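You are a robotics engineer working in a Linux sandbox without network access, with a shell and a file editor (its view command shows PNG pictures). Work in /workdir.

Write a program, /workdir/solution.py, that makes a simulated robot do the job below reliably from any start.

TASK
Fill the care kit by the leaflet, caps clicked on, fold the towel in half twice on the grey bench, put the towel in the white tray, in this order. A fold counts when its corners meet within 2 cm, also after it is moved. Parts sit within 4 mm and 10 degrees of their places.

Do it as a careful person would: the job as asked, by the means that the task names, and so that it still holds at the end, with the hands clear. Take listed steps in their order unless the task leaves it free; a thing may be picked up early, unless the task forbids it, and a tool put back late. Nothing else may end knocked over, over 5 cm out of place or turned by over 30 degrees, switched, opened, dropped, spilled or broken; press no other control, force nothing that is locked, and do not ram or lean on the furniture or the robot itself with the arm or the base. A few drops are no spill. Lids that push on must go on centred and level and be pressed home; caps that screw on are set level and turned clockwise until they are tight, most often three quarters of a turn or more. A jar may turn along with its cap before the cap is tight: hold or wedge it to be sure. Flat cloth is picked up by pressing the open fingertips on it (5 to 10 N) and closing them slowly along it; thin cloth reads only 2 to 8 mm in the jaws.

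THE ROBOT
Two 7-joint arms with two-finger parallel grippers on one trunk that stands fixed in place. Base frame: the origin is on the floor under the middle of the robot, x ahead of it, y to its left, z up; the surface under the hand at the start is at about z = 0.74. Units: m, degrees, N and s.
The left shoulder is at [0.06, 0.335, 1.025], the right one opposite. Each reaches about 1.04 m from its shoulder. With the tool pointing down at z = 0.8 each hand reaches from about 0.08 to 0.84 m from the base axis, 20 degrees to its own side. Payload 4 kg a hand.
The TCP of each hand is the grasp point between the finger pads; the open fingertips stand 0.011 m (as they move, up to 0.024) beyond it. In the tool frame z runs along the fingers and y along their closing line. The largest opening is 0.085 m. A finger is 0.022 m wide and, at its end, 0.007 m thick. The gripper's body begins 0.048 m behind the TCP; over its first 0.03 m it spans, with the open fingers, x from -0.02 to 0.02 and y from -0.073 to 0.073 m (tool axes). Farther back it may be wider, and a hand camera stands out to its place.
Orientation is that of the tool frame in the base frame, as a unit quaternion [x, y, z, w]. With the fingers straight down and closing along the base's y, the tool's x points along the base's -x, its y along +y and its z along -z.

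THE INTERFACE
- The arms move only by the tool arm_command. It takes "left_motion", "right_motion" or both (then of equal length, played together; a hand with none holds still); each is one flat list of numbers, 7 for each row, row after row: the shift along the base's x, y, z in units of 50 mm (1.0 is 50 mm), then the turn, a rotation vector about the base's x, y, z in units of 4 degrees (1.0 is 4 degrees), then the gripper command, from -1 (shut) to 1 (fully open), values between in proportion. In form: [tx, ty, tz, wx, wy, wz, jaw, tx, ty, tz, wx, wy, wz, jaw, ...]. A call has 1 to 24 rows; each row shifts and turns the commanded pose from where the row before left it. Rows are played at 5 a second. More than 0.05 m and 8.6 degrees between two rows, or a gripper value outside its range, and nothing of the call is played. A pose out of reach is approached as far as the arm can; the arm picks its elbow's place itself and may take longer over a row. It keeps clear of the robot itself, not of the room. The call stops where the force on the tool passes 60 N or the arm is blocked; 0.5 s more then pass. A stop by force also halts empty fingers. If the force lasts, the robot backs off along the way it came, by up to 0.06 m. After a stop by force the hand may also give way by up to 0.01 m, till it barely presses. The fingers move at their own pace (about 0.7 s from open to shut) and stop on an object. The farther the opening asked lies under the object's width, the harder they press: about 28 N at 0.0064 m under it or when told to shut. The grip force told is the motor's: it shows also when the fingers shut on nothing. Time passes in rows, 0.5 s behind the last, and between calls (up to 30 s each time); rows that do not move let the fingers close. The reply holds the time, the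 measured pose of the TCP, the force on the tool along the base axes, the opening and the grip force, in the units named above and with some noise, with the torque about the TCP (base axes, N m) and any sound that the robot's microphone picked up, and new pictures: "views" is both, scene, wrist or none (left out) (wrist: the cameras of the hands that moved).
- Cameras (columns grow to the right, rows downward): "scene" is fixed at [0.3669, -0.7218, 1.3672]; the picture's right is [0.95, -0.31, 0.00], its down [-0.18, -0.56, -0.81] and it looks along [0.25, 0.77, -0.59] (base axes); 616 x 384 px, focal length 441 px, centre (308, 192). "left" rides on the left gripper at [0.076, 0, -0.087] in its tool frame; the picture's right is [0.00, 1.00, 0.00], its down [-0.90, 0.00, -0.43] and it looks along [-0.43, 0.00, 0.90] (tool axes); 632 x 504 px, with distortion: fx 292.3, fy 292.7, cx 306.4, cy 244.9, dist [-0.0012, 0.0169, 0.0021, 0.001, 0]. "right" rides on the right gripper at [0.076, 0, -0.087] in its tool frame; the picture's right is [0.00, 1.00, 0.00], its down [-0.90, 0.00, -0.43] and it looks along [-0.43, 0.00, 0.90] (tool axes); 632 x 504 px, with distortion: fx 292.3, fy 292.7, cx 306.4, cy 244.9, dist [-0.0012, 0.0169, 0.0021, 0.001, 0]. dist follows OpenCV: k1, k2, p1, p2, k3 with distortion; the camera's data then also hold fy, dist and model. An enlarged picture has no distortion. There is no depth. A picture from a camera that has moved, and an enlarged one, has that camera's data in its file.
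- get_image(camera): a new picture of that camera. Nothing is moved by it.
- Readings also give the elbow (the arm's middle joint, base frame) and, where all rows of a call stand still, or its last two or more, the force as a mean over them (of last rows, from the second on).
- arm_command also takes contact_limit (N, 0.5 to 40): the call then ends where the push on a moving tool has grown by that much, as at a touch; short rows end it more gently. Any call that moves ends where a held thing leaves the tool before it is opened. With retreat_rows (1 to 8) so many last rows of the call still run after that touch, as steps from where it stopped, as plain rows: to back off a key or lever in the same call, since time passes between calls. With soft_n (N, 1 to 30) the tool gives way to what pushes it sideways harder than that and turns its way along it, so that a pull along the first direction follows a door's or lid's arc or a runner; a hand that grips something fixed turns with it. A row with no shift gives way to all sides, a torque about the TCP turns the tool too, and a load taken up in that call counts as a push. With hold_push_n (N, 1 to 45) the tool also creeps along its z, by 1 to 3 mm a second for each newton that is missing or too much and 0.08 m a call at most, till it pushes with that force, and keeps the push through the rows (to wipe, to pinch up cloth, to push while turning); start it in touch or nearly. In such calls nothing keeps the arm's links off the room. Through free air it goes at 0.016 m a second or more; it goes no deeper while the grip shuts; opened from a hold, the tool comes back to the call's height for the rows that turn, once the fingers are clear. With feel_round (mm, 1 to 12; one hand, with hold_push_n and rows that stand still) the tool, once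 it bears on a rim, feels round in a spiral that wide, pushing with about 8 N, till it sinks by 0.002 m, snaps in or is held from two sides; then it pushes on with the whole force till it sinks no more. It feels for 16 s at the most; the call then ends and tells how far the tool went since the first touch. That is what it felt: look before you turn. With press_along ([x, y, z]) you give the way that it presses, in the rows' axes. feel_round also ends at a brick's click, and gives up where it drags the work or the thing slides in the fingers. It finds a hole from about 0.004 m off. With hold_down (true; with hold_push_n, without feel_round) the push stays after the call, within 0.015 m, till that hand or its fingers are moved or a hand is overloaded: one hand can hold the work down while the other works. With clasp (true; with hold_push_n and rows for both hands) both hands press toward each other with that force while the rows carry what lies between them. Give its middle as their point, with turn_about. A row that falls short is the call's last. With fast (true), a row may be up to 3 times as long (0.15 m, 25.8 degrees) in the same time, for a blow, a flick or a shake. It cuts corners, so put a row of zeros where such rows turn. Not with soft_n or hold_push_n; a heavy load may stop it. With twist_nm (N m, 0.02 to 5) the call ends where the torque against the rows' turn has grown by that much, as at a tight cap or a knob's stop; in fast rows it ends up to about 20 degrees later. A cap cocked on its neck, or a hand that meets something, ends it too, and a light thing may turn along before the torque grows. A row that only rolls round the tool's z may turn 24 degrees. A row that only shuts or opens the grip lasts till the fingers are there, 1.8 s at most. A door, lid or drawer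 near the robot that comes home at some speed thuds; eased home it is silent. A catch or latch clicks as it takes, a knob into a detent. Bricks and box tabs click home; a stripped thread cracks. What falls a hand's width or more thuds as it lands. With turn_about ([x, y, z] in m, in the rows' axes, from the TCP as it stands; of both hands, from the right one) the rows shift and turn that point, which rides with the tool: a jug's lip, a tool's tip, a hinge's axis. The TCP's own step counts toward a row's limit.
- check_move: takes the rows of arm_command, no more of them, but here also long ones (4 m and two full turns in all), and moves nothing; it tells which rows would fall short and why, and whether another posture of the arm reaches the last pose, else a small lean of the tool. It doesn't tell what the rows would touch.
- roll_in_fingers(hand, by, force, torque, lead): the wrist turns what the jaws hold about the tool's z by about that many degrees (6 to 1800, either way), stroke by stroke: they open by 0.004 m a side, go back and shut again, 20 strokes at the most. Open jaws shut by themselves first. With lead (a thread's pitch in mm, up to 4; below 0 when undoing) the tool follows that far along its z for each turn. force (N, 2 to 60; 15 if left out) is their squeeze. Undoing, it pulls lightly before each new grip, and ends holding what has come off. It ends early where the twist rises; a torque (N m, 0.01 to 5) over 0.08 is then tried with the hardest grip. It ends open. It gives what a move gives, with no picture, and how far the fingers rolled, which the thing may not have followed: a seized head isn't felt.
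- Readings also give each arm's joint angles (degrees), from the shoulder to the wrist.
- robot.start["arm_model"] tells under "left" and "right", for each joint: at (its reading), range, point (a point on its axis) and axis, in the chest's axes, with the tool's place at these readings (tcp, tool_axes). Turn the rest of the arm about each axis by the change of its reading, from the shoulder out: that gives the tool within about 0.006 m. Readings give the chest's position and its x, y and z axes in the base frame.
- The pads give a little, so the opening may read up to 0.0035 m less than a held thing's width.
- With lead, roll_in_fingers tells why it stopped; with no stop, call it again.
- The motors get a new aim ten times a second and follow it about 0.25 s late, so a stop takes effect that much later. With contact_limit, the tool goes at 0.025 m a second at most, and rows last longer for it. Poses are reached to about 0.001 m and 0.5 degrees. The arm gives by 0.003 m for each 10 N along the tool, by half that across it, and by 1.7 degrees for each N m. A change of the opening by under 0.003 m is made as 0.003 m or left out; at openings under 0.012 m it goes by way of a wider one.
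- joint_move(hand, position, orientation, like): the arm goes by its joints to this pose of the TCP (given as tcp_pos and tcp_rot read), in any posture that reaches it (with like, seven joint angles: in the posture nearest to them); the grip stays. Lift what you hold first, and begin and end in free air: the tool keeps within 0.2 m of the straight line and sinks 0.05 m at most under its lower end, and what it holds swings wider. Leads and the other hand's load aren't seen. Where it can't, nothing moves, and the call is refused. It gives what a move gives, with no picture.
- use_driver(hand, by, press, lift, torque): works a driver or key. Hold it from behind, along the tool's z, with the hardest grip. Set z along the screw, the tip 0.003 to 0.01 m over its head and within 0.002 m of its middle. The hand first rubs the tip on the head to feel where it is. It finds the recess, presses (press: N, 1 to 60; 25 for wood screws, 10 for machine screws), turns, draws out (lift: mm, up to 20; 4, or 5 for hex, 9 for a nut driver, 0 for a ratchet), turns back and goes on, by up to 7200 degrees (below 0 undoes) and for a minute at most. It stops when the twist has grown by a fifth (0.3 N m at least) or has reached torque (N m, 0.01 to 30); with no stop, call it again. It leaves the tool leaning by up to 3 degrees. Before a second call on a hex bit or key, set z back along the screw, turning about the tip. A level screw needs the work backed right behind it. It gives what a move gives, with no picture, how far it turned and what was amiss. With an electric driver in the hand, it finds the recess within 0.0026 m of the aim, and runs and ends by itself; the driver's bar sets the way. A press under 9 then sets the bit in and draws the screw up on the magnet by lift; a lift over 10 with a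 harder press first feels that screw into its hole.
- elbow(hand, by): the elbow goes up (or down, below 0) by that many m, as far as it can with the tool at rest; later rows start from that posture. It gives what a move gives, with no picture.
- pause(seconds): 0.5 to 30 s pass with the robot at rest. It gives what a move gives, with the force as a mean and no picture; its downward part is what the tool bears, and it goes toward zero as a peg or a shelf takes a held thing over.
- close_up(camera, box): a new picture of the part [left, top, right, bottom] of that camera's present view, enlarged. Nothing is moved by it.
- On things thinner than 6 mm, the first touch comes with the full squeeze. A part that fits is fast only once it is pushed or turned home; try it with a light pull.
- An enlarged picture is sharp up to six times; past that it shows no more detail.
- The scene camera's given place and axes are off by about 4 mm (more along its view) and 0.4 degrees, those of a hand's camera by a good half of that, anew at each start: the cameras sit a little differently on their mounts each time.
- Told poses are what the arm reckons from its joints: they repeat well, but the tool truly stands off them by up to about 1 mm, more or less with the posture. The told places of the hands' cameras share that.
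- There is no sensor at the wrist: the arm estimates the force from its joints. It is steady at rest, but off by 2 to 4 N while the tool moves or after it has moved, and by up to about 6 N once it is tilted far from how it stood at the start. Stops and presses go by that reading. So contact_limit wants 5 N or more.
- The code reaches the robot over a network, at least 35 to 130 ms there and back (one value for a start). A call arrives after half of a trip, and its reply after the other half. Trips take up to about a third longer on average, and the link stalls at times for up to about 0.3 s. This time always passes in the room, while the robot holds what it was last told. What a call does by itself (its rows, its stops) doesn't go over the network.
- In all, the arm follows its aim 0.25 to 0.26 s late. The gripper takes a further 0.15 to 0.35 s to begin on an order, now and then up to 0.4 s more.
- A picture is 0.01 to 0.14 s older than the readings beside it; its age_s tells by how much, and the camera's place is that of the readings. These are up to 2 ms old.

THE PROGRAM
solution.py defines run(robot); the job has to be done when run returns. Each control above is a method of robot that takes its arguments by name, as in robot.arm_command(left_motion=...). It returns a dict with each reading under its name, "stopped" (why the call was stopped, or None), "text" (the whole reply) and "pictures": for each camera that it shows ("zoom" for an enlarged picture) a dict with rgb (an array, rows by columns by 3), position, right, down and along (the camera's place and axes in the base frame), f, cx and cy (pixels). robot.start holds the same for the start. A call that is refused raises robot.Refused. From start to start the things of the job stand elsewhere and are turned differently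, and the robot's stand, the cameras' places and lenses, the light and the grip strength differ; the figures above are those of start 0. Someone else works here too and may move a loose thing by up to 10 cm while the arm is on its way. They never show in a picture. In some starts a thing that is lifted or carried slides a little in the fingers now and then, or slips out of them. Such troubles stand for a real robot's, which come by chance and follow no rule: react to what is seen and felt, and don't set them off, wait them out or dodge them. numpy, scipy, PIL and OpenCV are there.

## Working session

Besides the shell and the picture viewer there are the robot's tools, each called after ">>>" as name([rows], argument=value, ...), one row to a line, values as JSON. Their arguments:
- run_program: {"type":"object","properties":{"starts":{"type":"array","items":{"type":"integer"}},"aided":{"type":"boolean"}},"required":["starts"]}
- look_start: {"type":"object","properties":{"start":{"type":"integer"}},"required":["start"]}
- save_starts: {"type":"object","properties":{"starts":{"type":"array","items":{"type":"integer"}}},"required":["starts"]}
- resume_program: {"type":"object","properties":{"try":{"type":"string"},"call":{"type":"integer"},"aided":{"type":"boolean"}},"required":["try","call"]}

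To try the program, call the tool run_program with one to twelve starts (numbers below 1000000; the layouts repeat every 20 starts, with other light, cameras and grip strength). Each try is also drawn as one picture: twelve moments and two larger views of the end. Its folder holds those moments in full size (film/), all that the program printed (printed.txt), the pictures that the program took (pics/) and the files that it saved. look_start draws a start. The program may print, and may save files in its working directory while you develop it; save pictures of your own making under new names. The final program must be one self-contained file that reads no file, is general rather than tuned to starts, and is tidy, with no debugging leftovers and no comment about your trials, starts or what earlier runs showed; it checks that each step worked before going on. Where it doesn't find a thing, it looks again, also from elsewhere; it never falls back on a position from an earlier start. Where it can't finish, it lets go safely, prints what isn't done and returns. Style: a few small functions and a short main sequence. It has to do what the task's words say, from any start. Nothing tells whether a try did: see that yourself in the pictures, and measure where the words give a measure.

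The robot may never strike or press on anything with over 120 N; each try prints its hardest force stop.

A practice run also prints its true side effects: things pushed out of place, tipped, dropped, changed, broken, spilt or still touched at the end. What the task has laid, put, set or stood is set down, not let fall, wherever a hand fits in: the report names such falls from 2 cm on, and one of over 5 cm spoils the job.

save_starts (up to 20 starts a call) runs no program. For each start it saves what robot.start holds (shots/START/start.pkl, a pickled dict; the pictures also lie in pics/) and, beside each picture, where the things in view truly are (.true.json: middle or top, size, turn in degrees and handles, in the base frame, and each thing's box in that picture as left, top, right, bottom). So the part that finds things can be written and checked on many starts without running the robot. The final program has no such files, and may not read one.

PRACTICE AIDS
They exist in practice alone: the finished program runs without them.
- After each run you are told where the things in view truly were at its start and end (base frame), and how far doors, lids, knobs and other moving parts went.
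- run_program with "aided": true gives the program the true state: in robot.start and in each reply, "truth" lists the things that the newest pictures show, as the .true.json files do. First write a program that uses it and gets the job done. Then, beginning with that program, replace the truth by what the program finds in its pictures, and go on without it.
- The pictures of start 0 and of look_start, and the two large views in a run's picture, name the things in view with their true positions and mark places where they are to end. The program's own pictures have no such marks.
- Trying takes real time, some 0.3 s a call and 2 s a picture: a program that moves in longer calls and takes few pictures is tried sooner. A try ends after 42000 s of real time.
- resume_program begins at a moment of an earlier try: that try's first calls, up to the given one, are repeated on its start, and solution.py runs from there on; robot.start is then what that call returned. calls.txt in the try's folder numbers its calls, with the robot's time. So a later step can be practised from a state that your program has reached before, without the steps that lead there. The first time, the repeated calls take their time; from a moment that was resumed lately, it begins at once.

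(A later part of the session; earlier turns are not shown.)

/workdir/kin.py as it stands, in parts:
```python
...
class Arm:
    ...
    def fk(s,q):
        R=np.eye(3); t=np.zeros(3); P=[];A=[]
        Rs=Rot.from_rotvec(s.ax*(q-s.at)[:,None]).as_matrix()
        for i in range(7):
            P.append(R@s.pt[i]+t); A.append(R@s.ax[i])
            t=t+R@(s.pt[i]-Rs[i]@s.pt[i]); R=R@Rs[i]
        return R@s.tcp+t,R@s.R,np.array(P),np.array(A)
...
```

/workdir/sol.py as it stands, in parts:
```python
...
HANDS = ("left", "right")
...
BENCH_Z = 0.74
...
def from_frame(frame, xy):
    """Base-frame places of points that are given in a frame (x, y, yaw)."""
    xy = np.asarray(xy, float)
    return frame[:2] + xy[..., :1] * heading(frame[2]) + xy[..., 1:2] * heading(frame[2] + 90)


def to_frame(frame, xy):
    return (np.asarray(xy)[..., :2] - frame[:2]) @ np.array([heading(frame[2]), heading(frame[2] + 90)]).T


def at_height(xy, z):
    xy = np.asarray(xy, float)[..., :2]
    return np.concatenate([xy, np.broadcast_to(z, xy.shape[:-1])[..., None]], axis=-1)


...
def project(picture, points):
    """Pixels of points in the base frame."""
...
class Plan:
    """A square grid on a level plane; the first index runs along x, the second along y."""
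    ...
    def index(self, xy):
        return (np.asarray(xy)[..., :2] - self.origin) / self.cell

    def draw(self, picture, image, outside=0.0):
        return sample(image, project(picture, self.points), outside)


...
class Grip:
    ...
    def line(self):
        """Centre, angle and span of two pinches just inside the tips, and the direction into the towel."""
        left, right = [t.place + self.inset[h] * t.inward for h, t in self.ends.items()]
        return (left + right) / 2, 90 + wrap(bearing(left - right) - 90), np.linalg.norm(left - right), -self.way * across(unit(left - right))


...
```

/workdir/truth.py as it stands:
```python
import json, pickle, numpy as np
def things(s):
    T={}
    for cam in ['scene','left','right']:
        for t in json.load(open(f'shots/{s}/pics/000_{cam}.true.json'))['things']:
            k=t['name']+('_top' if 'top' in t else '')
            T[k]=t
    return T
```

View /workdir/viz/a.png

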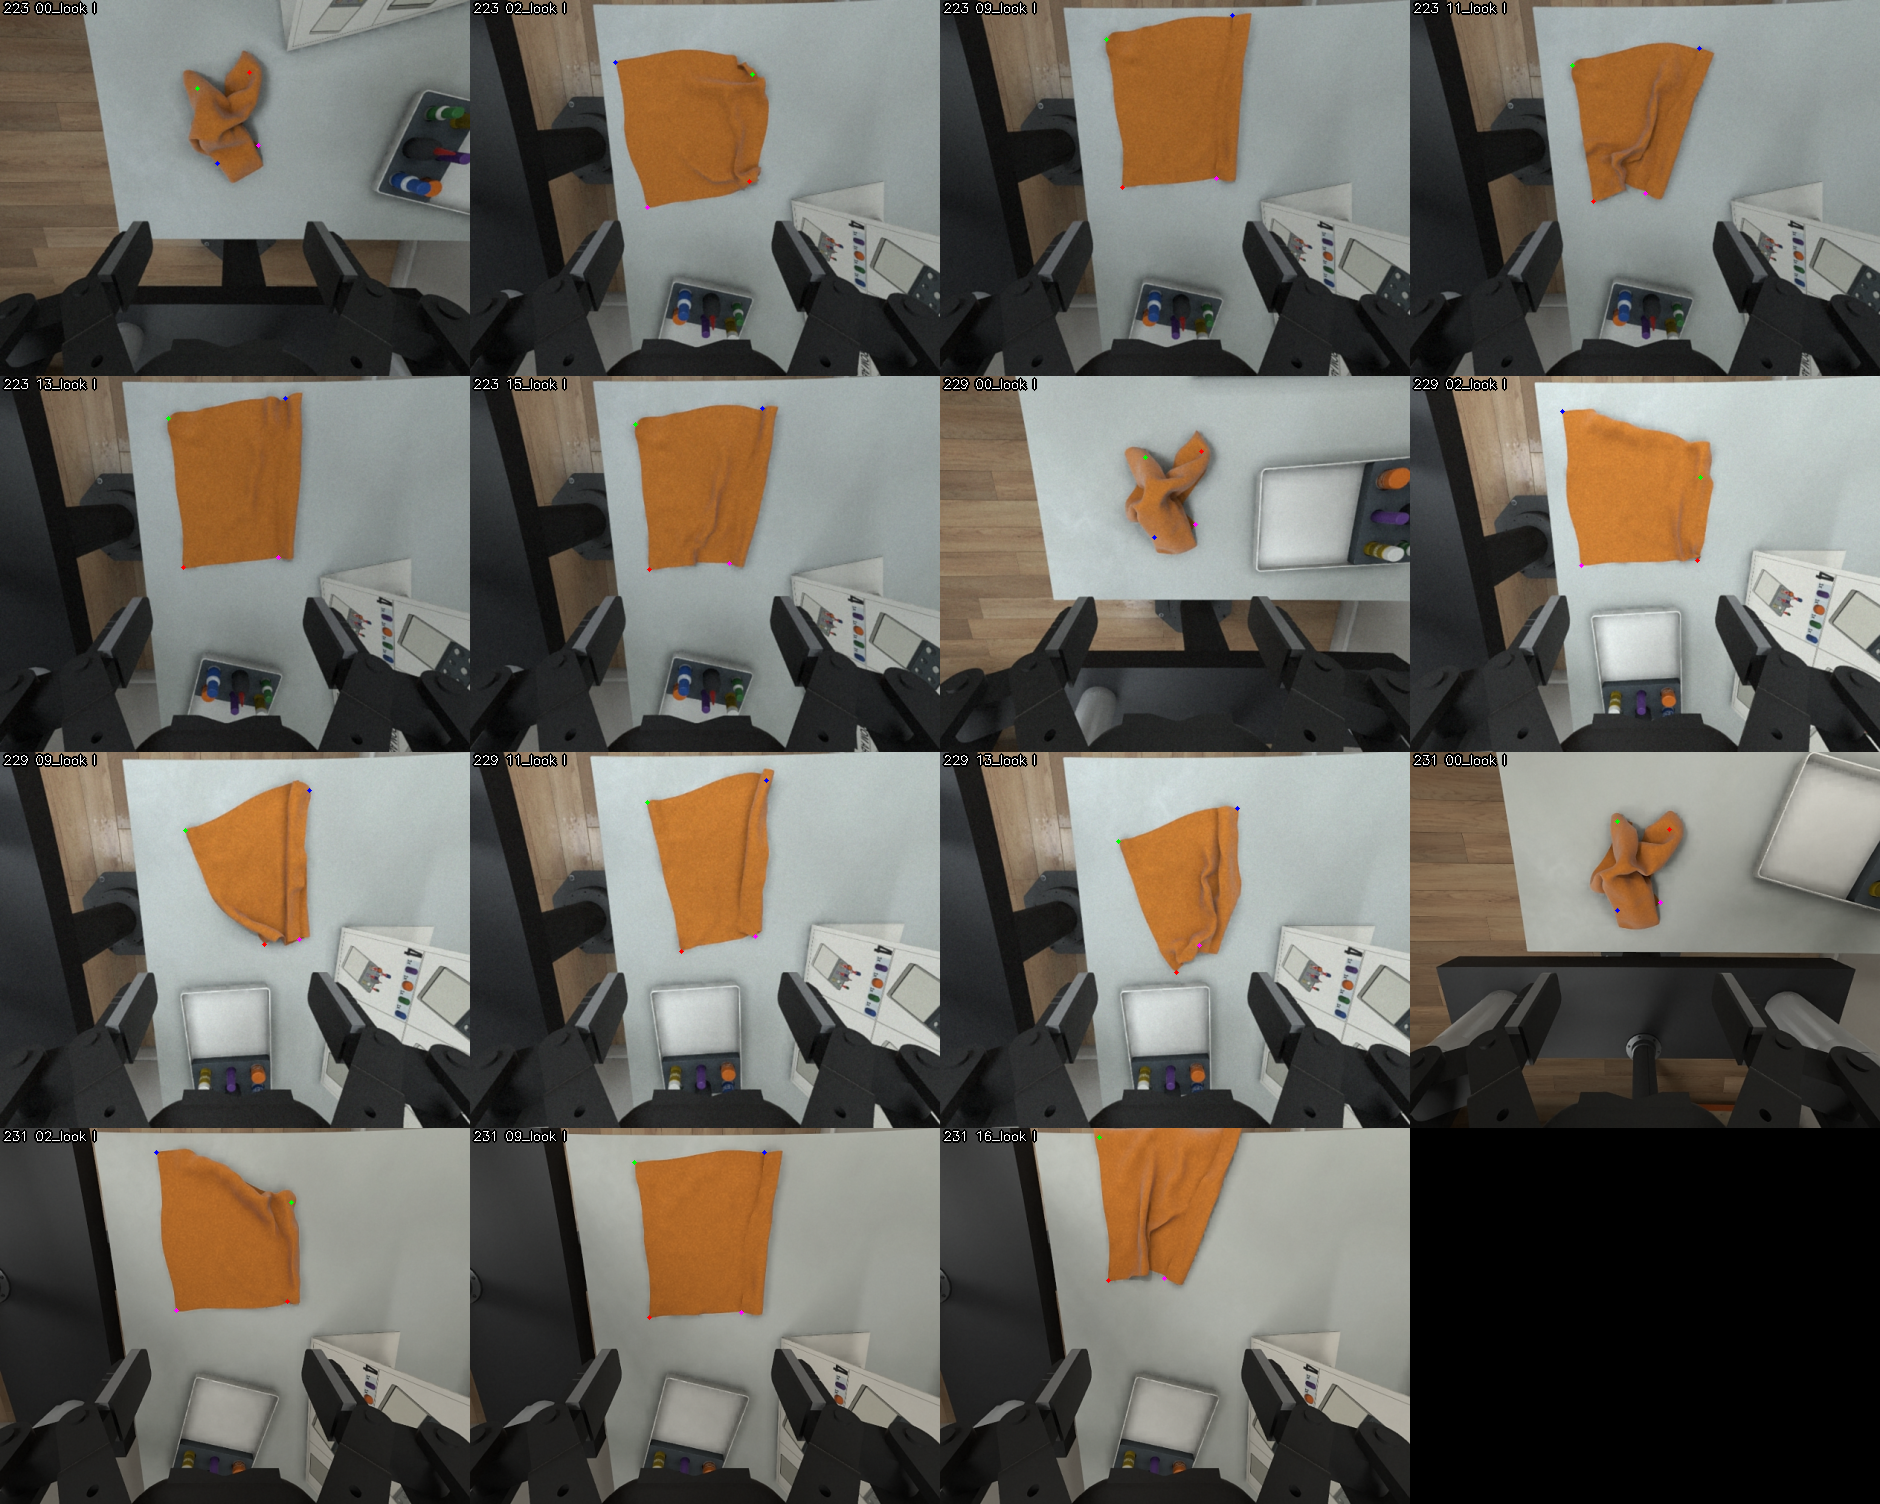

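```bash
cd /workdir; cat > t29.py <<'E'
"""least gap between a hand and the leaflet at the ends of the calls"""
import sys,glob,json,numpy as np,dev
from sol import *
from truth import things
def pts_of(pos,q,w):
    R=Rotation.from_quat(q); pts=[]
    for z,r in((-0.05,0.04),(-0.09,0.05),(-0.14,0.05),(-0.2,0.05),(-0.26,0.05),(-0.31,0.06)):
        pts+=[(r*np.cos(a),r*np.sin(a),z) for a in np.arange(0,6.28,0.5)]
    pts+=[(0.1,y,z) for y in(-0.045,0.045) for z in(-0.08,-0.12)]+[(x,y,-0.05) for x in(-.02,.02) for y in(-.06,.06)]+[(0,0,0.02)]
    return np.array(pts),np.array(pos)+R.apply(pts)
def leaflet(s):
    T=things(s%20); bx,by=dev.BENCH[s%20]
    return T.get('care kit leaflet',dict(centre=[bx+0.125,by+0.115],yaw=-90))
def gap(lf,pts):
    q=to_frame(np.r_[lf['centre'][:2],lf['yaw']+90],pts)
    g=(-0.0965+(pts[:,2]-0.74)*0.193/0.265-q[:,0])*0.81
    side=np.maximum(np.abs(q[:,1])-0.23,0); top=np.maximum(pts[:,2]-1.005,0)
    return np.where((side>0)|(top>0),np.sqrt(np.maximum(g,0)**2+side**2+top**2),g)
if __name__=='__main__':
  for d in sorted(glob.glob(f'runs/{sys.argv[1]}_start*')):
    s=int(d.split('start')[-1]); lf=leaflet(s); out=[]
    for l in open(d+'/joints.jsonl'):
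        r=json.loads(l)
        for h in HANDS:
            if h in r:
                loc,pts=pts_of(r[h]['p'],r[h]['q'],r[h]['w']); g=gap(lf,pts); k=g.argmin()
                if g[k]<0.025: out.append(f"t{r['t']:.0f}{h[0]} g{g[k]*1000:.0f} tcp{np.round(r[h]['p'],2).tolist()} at{np.round(loc[k],2).tolist()}")
    print(s,np.round(lf['centre'][:2],2),lf['yaw'],out[:4])
E
python3 t29.py 059
```

```text
220 [ 0.87 -0.12] -89.0 []
221 [ 0.77 -0.2 ] -91.0 ['t294r g21 tcp[0.6, 0.03, 0.77] at[0.1, -0.04, -0.08]']
223 [ 0.87 -0.22] -90 []
225 [ 0.72 -0.22] -96.0 ['t292r g22 tcp[0.58, -0.0, 0.79] at[0.1, -0.04, -0.08]', 't293r g7 tcp[0.59, 0.0, 0.77] at[0.1, -0.04, -0.08]', 't296r g22 tcp[0.57, -0.01, 0.77] at[0.1, -0.04, -0.08]']
226 [ 0.87 -0.07] -90 []
227 [ 0.92 -0.27] -90 []
228 [ 0.72 -0.21] -85.0 ['t360r g19 tcp[0.56, 0.0, 0.78] at[0.02, -0.06, -0.05]', 't362r g19 tcp[0.56, -0.0, 0.78] at[0.02, -0.06, -0.05]']
229 [ 0.87 -0.1 ] -90.0 []
230 [ 0.72 -0.25] -98.0 []
231 [ 0.73 -0.32] -86.0 ['t357r g22 tcp[0.56, -0.05, 0.78] at[0.02, -0.06, -0.05]', 't358r g22 tcp[0.56, -0.05, 0.78] at[0.02, -0.06, -0.05]']
235 [ 0.77 -0.24] -85.0 ['t375r g18 tcp[0.61, 0.0, 0.78] at[0.02, -0.06, -0.05]', 't377r g18 tcp[0.61, 0.0, 0.78] at[0.02, -0.06, -0.05]']
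236 [ 0.87 -0.22] -90 []
```

```bash
cd /workdir; python3 pv2.py 6 300 0.07 '059_220,221,225,226,227,228,230,235,236:09_look:left:3' '059_220,221,225,226,227,228,230,235,236:09_look:left:2'
```

```text
18
```

View /workdir/viz/a.png

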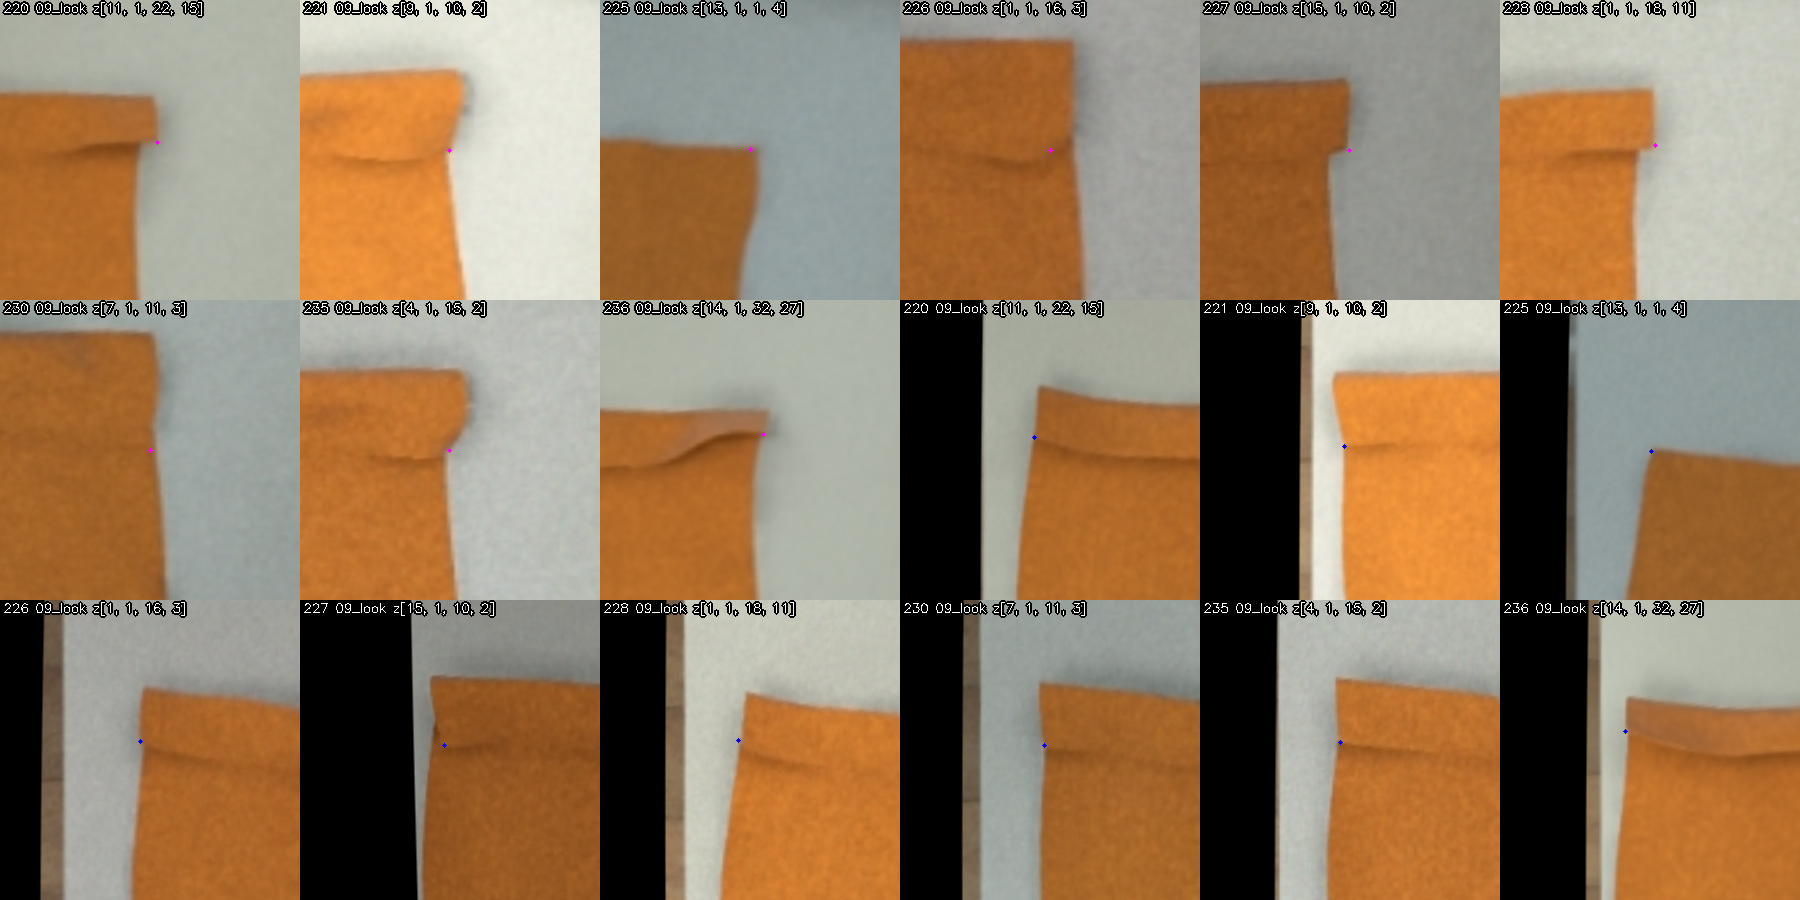

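```bash
cd /workdir; cat > t30.py <<'E'
import sys,glob,pickle,numpy as np,cv2,dev
from sol import *
from truth import things
tiles=[]
for s in (225,228,230,235):
    d=pickle.load(open(glob.glob(f'runs/059_start{s}/snap_02_look.pkl')[0],'rb')); p=d['wide']['left']
    plan=Plan((0.6,0.05),0.35,0.0015,BENCH_Z); im=plan.draw(p,p['rgb'])[::-1,::-1,::-1].copy()
    for x in np.arange(0.3,0.95,0.1):
        i=int(plan.size-1-plan.index([x,0])[0]); cv2.line(im,(0,i),(plan.size,i),(255,0,0),1); cv2.putText(im,f'{x:.1f}',(2,i),0,0.4,(0,0,255),1)
    for y in np.arange(-0.2,0.4,0.1):
        j=int(plan.size-1-plan.index([0,y])[1]); cv2.line(im,(j,0),(j,plan.size),(255,0,0),1); cv2.putText(im,f'{y:.1f}',(j,12),0,0.4,(0,0,255),1)
    tiles.append(im); t=things(s%20).get('care kit leaflet'); print(s,t and {k:t[k] for k in('centre','size','yaw')})
cv2.imwrite('viz/a.png',np.hstack(tiles))
E
python3 t30.py; python3 - <<'E'
import json,numpy as np
for s,t0,t1 in((228,352,378),(225,285,300),(225,385,418),(230,372,396)):
    for l in open(f'/workdir/runs/059_start{s}/joints.jsonl'):
        r=json.loads(l)
        if t0<r['t']<t1 and 'right' in r: print(s,round(r['t']),r['rows'],np.round(r['right']['p'],3).tolist(),r['right']['f'],round(r['right']['w'],3),np.round(r['right']['e'],2).tolist())
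E
```

```text
225 {'centre': [0.724, -0.221, 0.873], 'size': [0.42, 0.193, 0.265], 'yaw': -96.0}
228 {'centre': [0.722, -0.206, 0.873], 'size': [0.42, 0.193, 0.265], 'yaw': -85.0}
230 {'centre': [0.721, -0.254, 0.873], 'size': [0.42, 0.193, 0.265], 'yaw': -98.0}
235 {'centre': [0.773, -0.239, 0.873], 'size': [0.42, 0.193, 0.265], 'yaw': -85.0}
228 355 24 [0.379, -0.003, 0.833] [-2.9, 0.4, -0.5] 0.002 [0.41, -0.55, 1.12]
228 358 11 [0.542, -0.003, 0.807] [-1.6, 1.3, -1.2] 0.002 [0.43, -0.53, 1.02]
228 360 8 [0.562, 0.0, 0.781] [-2.0, 1.7, -2.0] 0.002 [0.45, -0.47, 1.07]
228 362 2 [0.563, -0.001, 0.782] [-1.4, -1.7, -1.5] 0.05 [0.45, -0.47, 1.07]
228 363 4 [0.571, -0.035, 0.867] [-3.1, 0.9, 0.0] 0.05 [0.43, -0.5, 1.12]
228 365 2 [0.571, -0.075, 0.958] [-2.1, -0.3, -2.1] 0.085 [0.41, -0.52, 1.17]
228 376 10 [0.48, -0.262, 1.019] [-1.6, 0.8, -1.7] 0.085 [0.19, -0.34, 1.43]
225 288 13 [0.594, -0.032, 0.943] [0.4, 1.4, 1.1] 0.044 [0.35, -0.23, 1.31]
225 290 4 [0.58, -0.005, 0.862] [0.0, 1.6, 0.9] 0.044 [0.36, -0.21, 1.29]
225 292 5 [0.584, -0.0, 0.788] [0.6, 1.1, 0.7] 0.044 [0.39, -0.19, 1.24]
225 293 4 [0.585, 0.0, 0.765] [1.1, 2.2, 9.2] 0.044 [0.4, -0.19, 1.23]
225 296 9 [0.569, -0.01, 0.768] [2.4, 1.9, 8.9] 0.006 [0.39, -0.2, 1.25]
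225 298 6 [0.563, -0.008, 0.805] [0.6, 1.4, 0.3] 0.006 [0.37, -0.2, 1.27]
225 388 17 [0.282, -0.004, 1.07] [2.2, 4.7, 1.2] 0.002 [0.39, -0.55, 1.17]
225 389 12 [0.282, -0.009, 1.07] [4.0, 5.7, 1.7] 0.002 [0.39, -0.56, 1.16]
225 391 4 [0.264, -0.005, 1.068] [2.9, 3.0, 0.5] 0.002 [0.39, -0.55, 1.16]
225 396 24 [0.378, -0.005, 0.832] [3.7, 2.6, 1.8] 0.002 [0.4, -0.57, 1.01]
225 399 11 [0.54, -0.005, 0.806] [3.2, 3.6, 0.4] 0.002 [0.42, -0.53, 0.95]
225 401 8 [0.561, -0.001, 0.781] [1.8, 4.6, 1.4] 0.002 [0.45, -0.48, 1.0]
225 403 2 [0.562, -0.002, 0.782] [3.5, 1.5, 0.9] 0.05 [0.45, -0.48, 1.01]
225 404 4 [0.57, -0.037, 0.866] [1.4, 0.7, 1.0] 0.05 [0.44, -0.51, 1.06]
225 405 2 [0.57, -0.078, 0.958] [2.4, 1.2, 0.9] 0.085 [0.42, -0.53, 1.11]
225 416 10 [0.48, -0.261, 1.02] [0.5, 0.6, 0.6] 0.085 [0.19, -0.34, 1.42]
230 375 24 [0.394, -0.051, 0.832] [-0.9, 1.0, 1.4] 0.002 [0.37, -0.61, 1.07]
230 378 10 [0.542, -0.052, 0.808] [1.2, -0.6, 0.9] 0.002 [0.41, -0.57, 1.0]
230 380 8 [0.563, -0.048, 0.783] [1.1, 0.4, 0.3] 0.002 [0.44, -0.51, 1.06]
230 381 2 [0.563, -0.048, 0.783] [0.6, 0.0, 0.2] 0.05 [0.44, -0.52, 1.06]
230 383 4 [0.571, -0.084, 0.868] [1.6, -1.2, -0.5] 0.05 [0.42, -0.54, 1.1]
230 384 2 [0.571, -0.124, 0.96] [-0.1, 0.0, -0.8] 0.085 [0.39, -0.55, 1.16]
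230 395 10 [0.48, -0.311, 1.02] [-0.2, -0.6, 0.7] 0.085 [0.18, -0.35, 1.43]
```

View /workdir/viz/a.png

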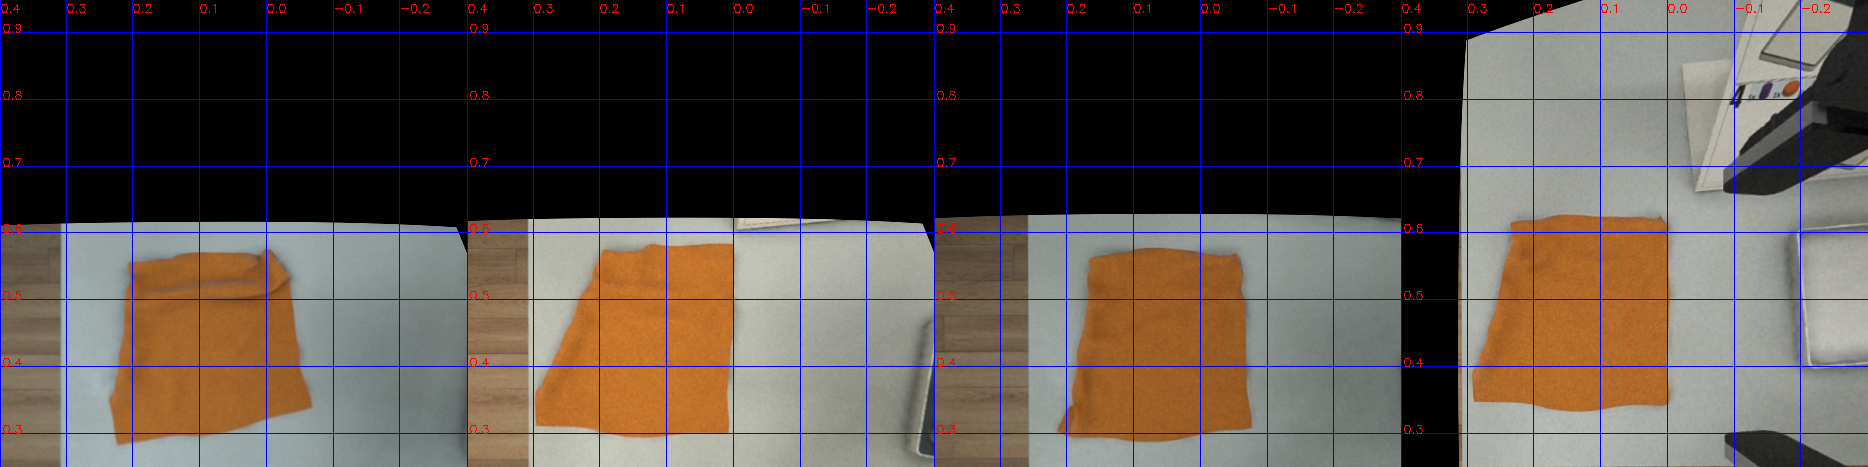

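```bash
cd /workdir; cat > t31.py <<'E'
import pickle,numpy as np,cv2
from sol import *
from truth import things
tiles=[]
for s in (8,5,15):
    p=pickle.load(open(f'shots/{s}/start.pkl','rb'))['pictures']['scene']; t=things(s)['care kit leaflet']
    im=cv2.resize(p['rgb'][:,:,::-1],None,fx=2,fy=2); f=np.r_[t['centre'][:2],t['yaw']+90]
    for y in(-0.21,0.21):
        for top,col in((-0.0965,(0,0,255)),(0,(0,200,0)),(0.0965,(255,0,0))):
            a,b=[project(p,at_height(from_frame(f,[x,y]),z))*2 for x,z in((-0.0965,0.74),(top,1.005))]
            cv2.line(im,tuple(a.astype(int)),tuple(b.astype(int)),col,1)
    tiles.append(im[:600,600:])
cv2.imwrite('viz/a.png',np.hstack(tiles))
E
python3 t31.py
```

```text
(no output)
```

View /workdir/viz/a.png

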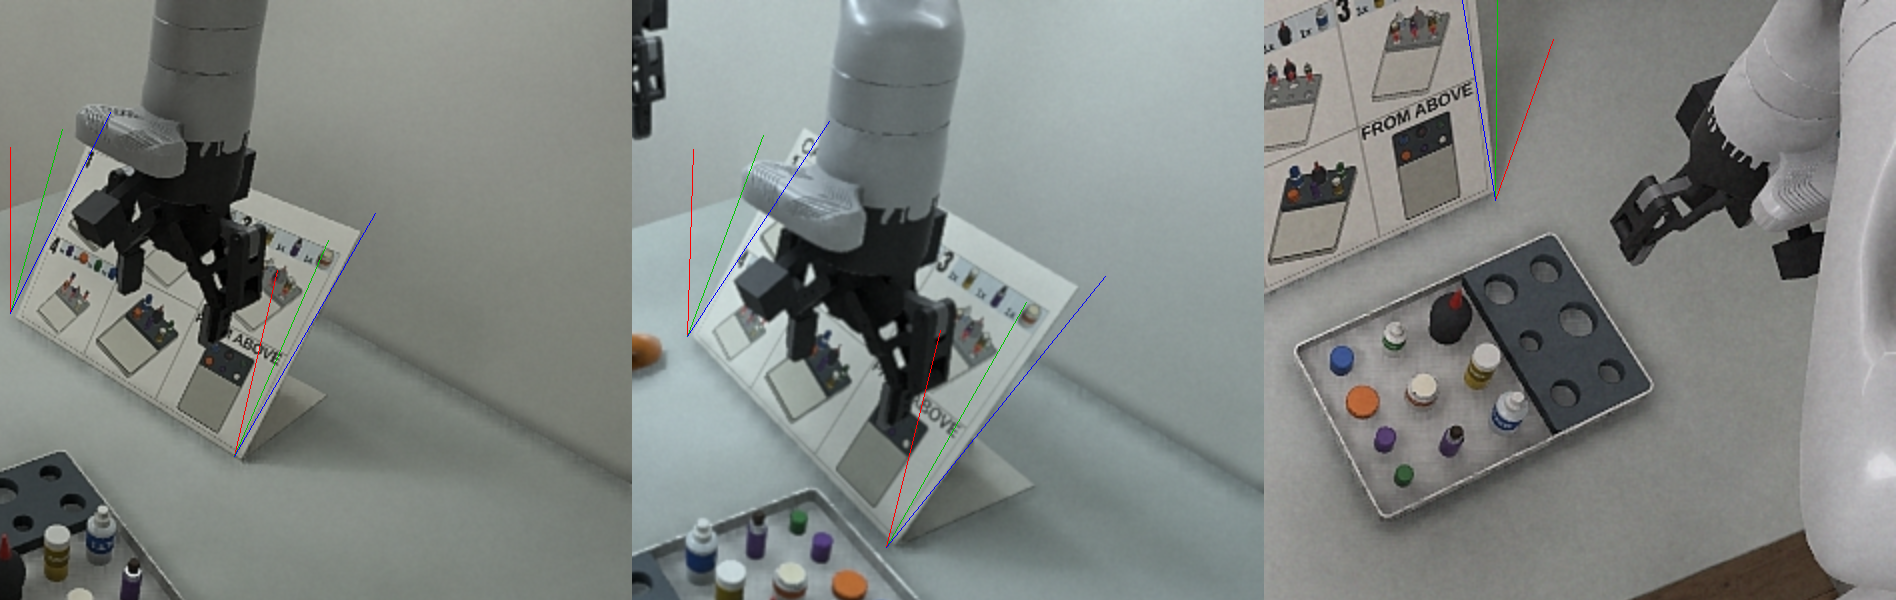

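```bash
cd /workdir; cat kin.py | head -50; grep -h -A1 "^untwist" runs/059_start{225,228,230,235,220,227}/log.txt | grep -v "^--" | paste - - | cut -c1-170
```

```text
import numpy as np, pickle
from scipy.spatial.transform import Rotation as Rot
class Arm:
    def __init__(s,start,h):
        m=start['arm_model'][h]; C=np.array(start['chest axes']).T; c=np.array(start['chest position'])
        s.at=np.radians(m['at']); s.lim=np.radians(m['range'])
        s.pt=np.array(m['point'])@C.T+c; s.ax=np.array(m['axis'])@C.T; s.ax/=np.linalg.norm(s.ax,axis=1)[:,None]
        s.tcp=C@np.array(m['tcp'])+c; s.R=Rot.from_matrix(C@np.array(m['tool_axes']).T).as_matrix()
    def fk(s,q):
        R=np.eye(3); t=np.zeros(3); P=[];A=[]
        Rs=Rot.from_rotvec(s.ax*(q-s.at)[:,None]).as_matrix()
        for i in range(7):
            P.append(R@s.pt[i]+t); A.append(R@s.ax[i])
            t=t+R@(s.pt[i]-Rs[i]@s.pt[i]); R=R@Rs[i]
        return R@s.tcp+t,R@s.R,np.array(P),np.array(A)
    def ik(s,p,rot,q0,it=60):
        q=np.array(q0,float)
        for _ in range(it):
            x,R,P,A=s.fk(q)
            e=np.r_[p-x,0.3*Rot.from_matrix(rot.as_matrix()@R.T).as_rotvec()]
            if np.linalg.norm(e)<1e-4: break
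            J=np.r_[np.cross(A,x-P).T,0.3*A.T]
            dq=J.T@np.linalg.solve(J@J.T+1e-3*np.eye(6),e)
            q=np.clip(q+dq*min(1,0.3/np.abs(dq).max()),s.lim[:,0],s.lim[:,1])
        return q,np.linalg.norm(e)
untwist right [-26.5, 79.5, -98.9, 74.2, -135.1, -74.5, 23.8]	   now [-2.1, 18.3, -14.9, 90.0, 4.5, 72.3, 11.7] 413.6
untwist right [-34.7, 77.0, -112.4, 128.7, -103.9, -54.8, 75.9]	   now [-32.7, 24.2, -7.5, 80.6, 3.2, 75.4, 50.0] 513.5
untwist left [150.2, -63.1, 74.3, 114.1, 68.4, 76.7, -31.5]	   now [11.6, 15.9, -13.2, 112.3, -10.3, 37.9, 41.4] 246.8
untwist right [-26.6, 70.5, -83.7, 73.5, -151.5, -67.8, 34.9]	   now [-1.5, 18.4, -14.5, 89.8, 4.7, 72.6, 11.5] 373.4
untwist right [-34.5, 79.7, -117.0, 131.9, -100.7, -59.9, 68.7]	   now [-33.4, 24.1, -8.7, 80.8, 3.8, 75.2, 49.4] 468.3
untwist right [-32.1, 72.5, -87.6, 74.6, -148.6, -71.5, 35.5]	   now [-7.7, 17.6, -13.7, 91.0, 4.4, 72.0, 18.3] 392.4
untwist right [-48.6, 73.1, -111.6, 132.2, -112.2, -49.1, 83.6]	   now [-36.4, 27.0, -7.1, 76.3, 3.3, 77.0, 54.5] 486.9
untwist left [-119.8, -35.9, -120.6, 116.1, -39.7, 51.0, -63.6]	   now [4.2, 26.5, -24.5, 116.7, 16.9, 40.0, -123.9] 501.2
untwist right [-20.5, 80.0, -98.3, 60.2, -134.5, -80.3, 30.4]	   now [-1.4, 18.2, -14.4, 90.1, 4.6, 72.2, 11.4] 389.0
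untwist right [-40.3, 69.7, -102.5, 122.4, -114.6, -44.2, 91.7]	   now [-33.0, 24.2, -7.9, 80.7, 3.3, 75.2, 50.0] 482.8
untwist left [-125.9, -46.5, -108.6, 110.3, -50.3, 63.0, -47.5]	   now [-2.5, 28.7, -20.7, 111.6, 14.4, 42.2, -112.7] 497.0
untwist right [-21.7, 73.4, -100.1, 107.7, -107.5, -49.3, 87.8]	   now [-32.4, 24.1, -6.9, 80.7, 2.8, 75.3, 50.4] 453.1
```

```bash
cd /workdir; cat > t32.py <<'E'
import pickle,numpy as np,re,glob,ast,sys
from kin import Arm
from t29 import *
for d in sorted(glob.glob(f'runs/{sys.argv[1]}_start*')):
    s=int(d.split('start')[-1]); st=pickle.load(open(f'shots/{s%20}/start.pkl','rb')); L=open(d+'/log.txt').read().split('\n')
    for i,l in enumerate(L):
        if l.startswith('untwist') and 'refused' not in L[i+1]:
            h=l.split()[1]; A=Arm(st,h); q0,q1=[np.radians(ast.literal_eval(re.search(r'\[.*\]',x)[0])) for x in(l,L[i+1])]
            best=(9,); zs=[]; P=[]
            for u in np.linspace(0,1,41):
                p,R,_,_=A.fk(q0+u*(q1-q0)); loc,pts=pts_of(p,Rotation.from_matrix(R).as_quat(),0.085); g=gap(leaflet(s),pts); zs.append(pts[:,2].min()); P.append(p)
                best=min(best,(round(g.min(),3),round(u,2),p.round(2).tolist()))
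            print(s,h,'gap',best,'low',round(min(zs),2),'from',P[0].round(2),'to',P[-1].round(2),'xmax',np.max(P,0)[0].round(2))
E
python3 t32.py 059
```

```text
220 right gap (np.float64(0.206), np.float64(0.55), [0.7, -0.1, 1.01]) low 0.95 from [0.45 0.04 0.96] to [ 0.48 -0.55  1.02] xmax 0.7
221 right gap (np.float64(0.021), np.float64(0.25), [0.82, -0.06, 1.01]) low 0.92 from [ 0.62 -0.02  0.96] to [ 0.48 -0.25  1.02] xmax 0.85
221 left gap (np.float64(0.365), np.float64(0.0), [0.44, 0.32, 0.85]) low 0.83 from [0.44 0.32 0.85] to [0.44 0.32 0.85] xmax 0.45
225 right gap (np.float64(0.024), np.float64(0.25), [0.77, -0.07, 0.99]) low 0.92 from [ 0.57 -0.08  0.96] to [ 0.48 -0.26  1.02] xmax 0.8
225 right gap (np.float64(0.106), np.float64(0.68), [0.63, -0.19, 0.96]) low 0.93 from [ 0.35 -0.05  0.96] to [ 0.48 -0.55  1.02] xmax 0.64
228 left gap (np.float64(0.254), np.float64(0.0), [0.44, 0.11, 0.94]) low 0.92 from [0.44 0.11 0.94] to [0.44 0.11 0.94] xmax 0.45
228 right gap (np.float64(-0.011), np.float64(0.28), [0.79, -0.11, 1.0]) low 0.91 from [ 0.57 -0.08  0.96] to [ 0.48 -0.26  1.02] xmax 0.82
228 right gap (np.float64(0.107), np.float64(0.65), [0.63, -0.16, 0.96]) low 0.93 from [ 0.35 -0.06  0.96] to [ 0.48 -0.55  1.02] xmax 0.63
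230 right gap (np.float64(-0.004), np.float64(0.28), [0.8, -0.17, 0.99]) low 0.91 from [ 0.57 -0.12  0.96] to [ 0.48 -0.31  1.02] xmax 0.83
230 right gap (np.float64(0.094), np.float64(0.68), [0.65, -0.26, 0.97]) low 0.94 from [ 0.35 -0.11  0.96] to [ 0.48 -0.59  1.02] xmax 0.66
230 left gap (np.float64(0.313), np.float64(1.0), [0.4, 0.19, 0.85]) low 0.83 from [0.4  0.19 0.85] to [0.4  0.19 0.85] xmax 0.41
231 right gap (np.float64(0.198), np.float64(0.62), [0.51, -0.01, 0.99]) low 0.95 from [ 0.34 -0.07  0.96] to [ 0.48 -0.31  1.02] xmax 0.52
235 right gap (np.float64(0.01), np.float64(0.25), [0.82, -0.08, 1.01]) low 0.92 from [ 0.62 -0.07  0.96] to [ 0.48 -0.26  1.02] xmax 0.85
235 right gap (np.float64(0.138), np.float64(0.52), [0.67, -0.14, 1.0]) low 0.94 from [ 0.4  -0.06  0.96] to [ 0.48 -0.55  1.02] xmax 0.67
235 left gap (np.float64(0.32), np.float64(0.0), [0.45, 0.24, 0.85]) low 0.83 from [0.45 0.24 0.85] to [0.45 0.24 0.85] xmax 0.45
236 right gap (np.float64(0.208), np.float64(0.43), [0.7, -0.14, 1.02]) low 0.94 from [ 0.45 -0.06  0.96] to [ 0.48 -0.55  1.02] xmax 0.7
```

```bash
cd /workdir
for s in 220 221 223 225 226 227 228 229 230 231 235 236; do echo -n "$s: "; grep -h "^   flank\|right off\|did not get the corner" runs/059_start$s/log.txt | grep -v "\], \[" | sed 's/right off/R/; s/flank/F/; s/\.0,/,/g; s/\.0\]/]/; s/Beginning anew: the right hand did not get the corner/MISS/' | tr -d '\n' | tr -s ' '; echo; done; python3 z2.py 6 315 '059_220,221,223,225,226,227,228,229,230,231,235,236:rightgrip:scene'
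```

```text
220:  F [12, -4, -14] 0.1 R [[-29, 1, -23]] w 1.6 F [-14, -1, 10] 0.0 R [[-25, 1, -25]] w 2.0
221:  F [15, -15, -17] 0.2 R [[-28, 5, -22]] w 1.6 F [14, -4, 24] 0.3 R [[-21, -1, -25]] w 1.6
223:  F [12, -5, -12] 0.1 R [[-28, 4, -22]] w 1.7MISS F [5, -25, -1] 0.0
225:  F [20, -10, -25] 0.0 R [[-26, 3, -20]] w 1.5 F [-13, 0, 31] 0.6 R [[-28, 1, -24]] w 1.5
226:  F [20, 2, -13] 0.0 R [[-27, 10, -22]] w 1.5 F [6, -12, -3] 0.3
227:  F [16, -11, -23] 0.1 R [[-27, 7, -22]] w 1.6 F [-5, -17, -8] 0.2 R [[-25, 9, -23]] w 2.1
228:  F [16, -11, -13] 0.1 R [[-31, 3, -20]] w 1.6 F [2, -11, 2] 0.2 R [[-25, 8, -22]] w 1.6
229:  F [29, -7, -33] 0.1 F [22, -31, 59] 0.5MISS
230:  F [27, -10, -27] 0.2 R [[-27, 0, -21]] w 1.5 F [-4, -10, -11] 0.6
231:  F [15, -11, -9] 0.3 R [[-26, 4, -21]] w 1.7 F [11, -11, -2] 0.2 R [[-30, 0, -24]] w 1.7
235:  F [29, -5, -27] 0.1 R [[-24, 9, -20]] w 1.6 F [7, -20, -14] 0.3 R [[-27, 6, -19]] w 1.6
236:  F [21, -4, -17] 0.1 R [[-27, 1, -21]] w 1.6 F [-6, -5, 8] 0.1 R [[-24, -10, -21]] w 1.6
24
```

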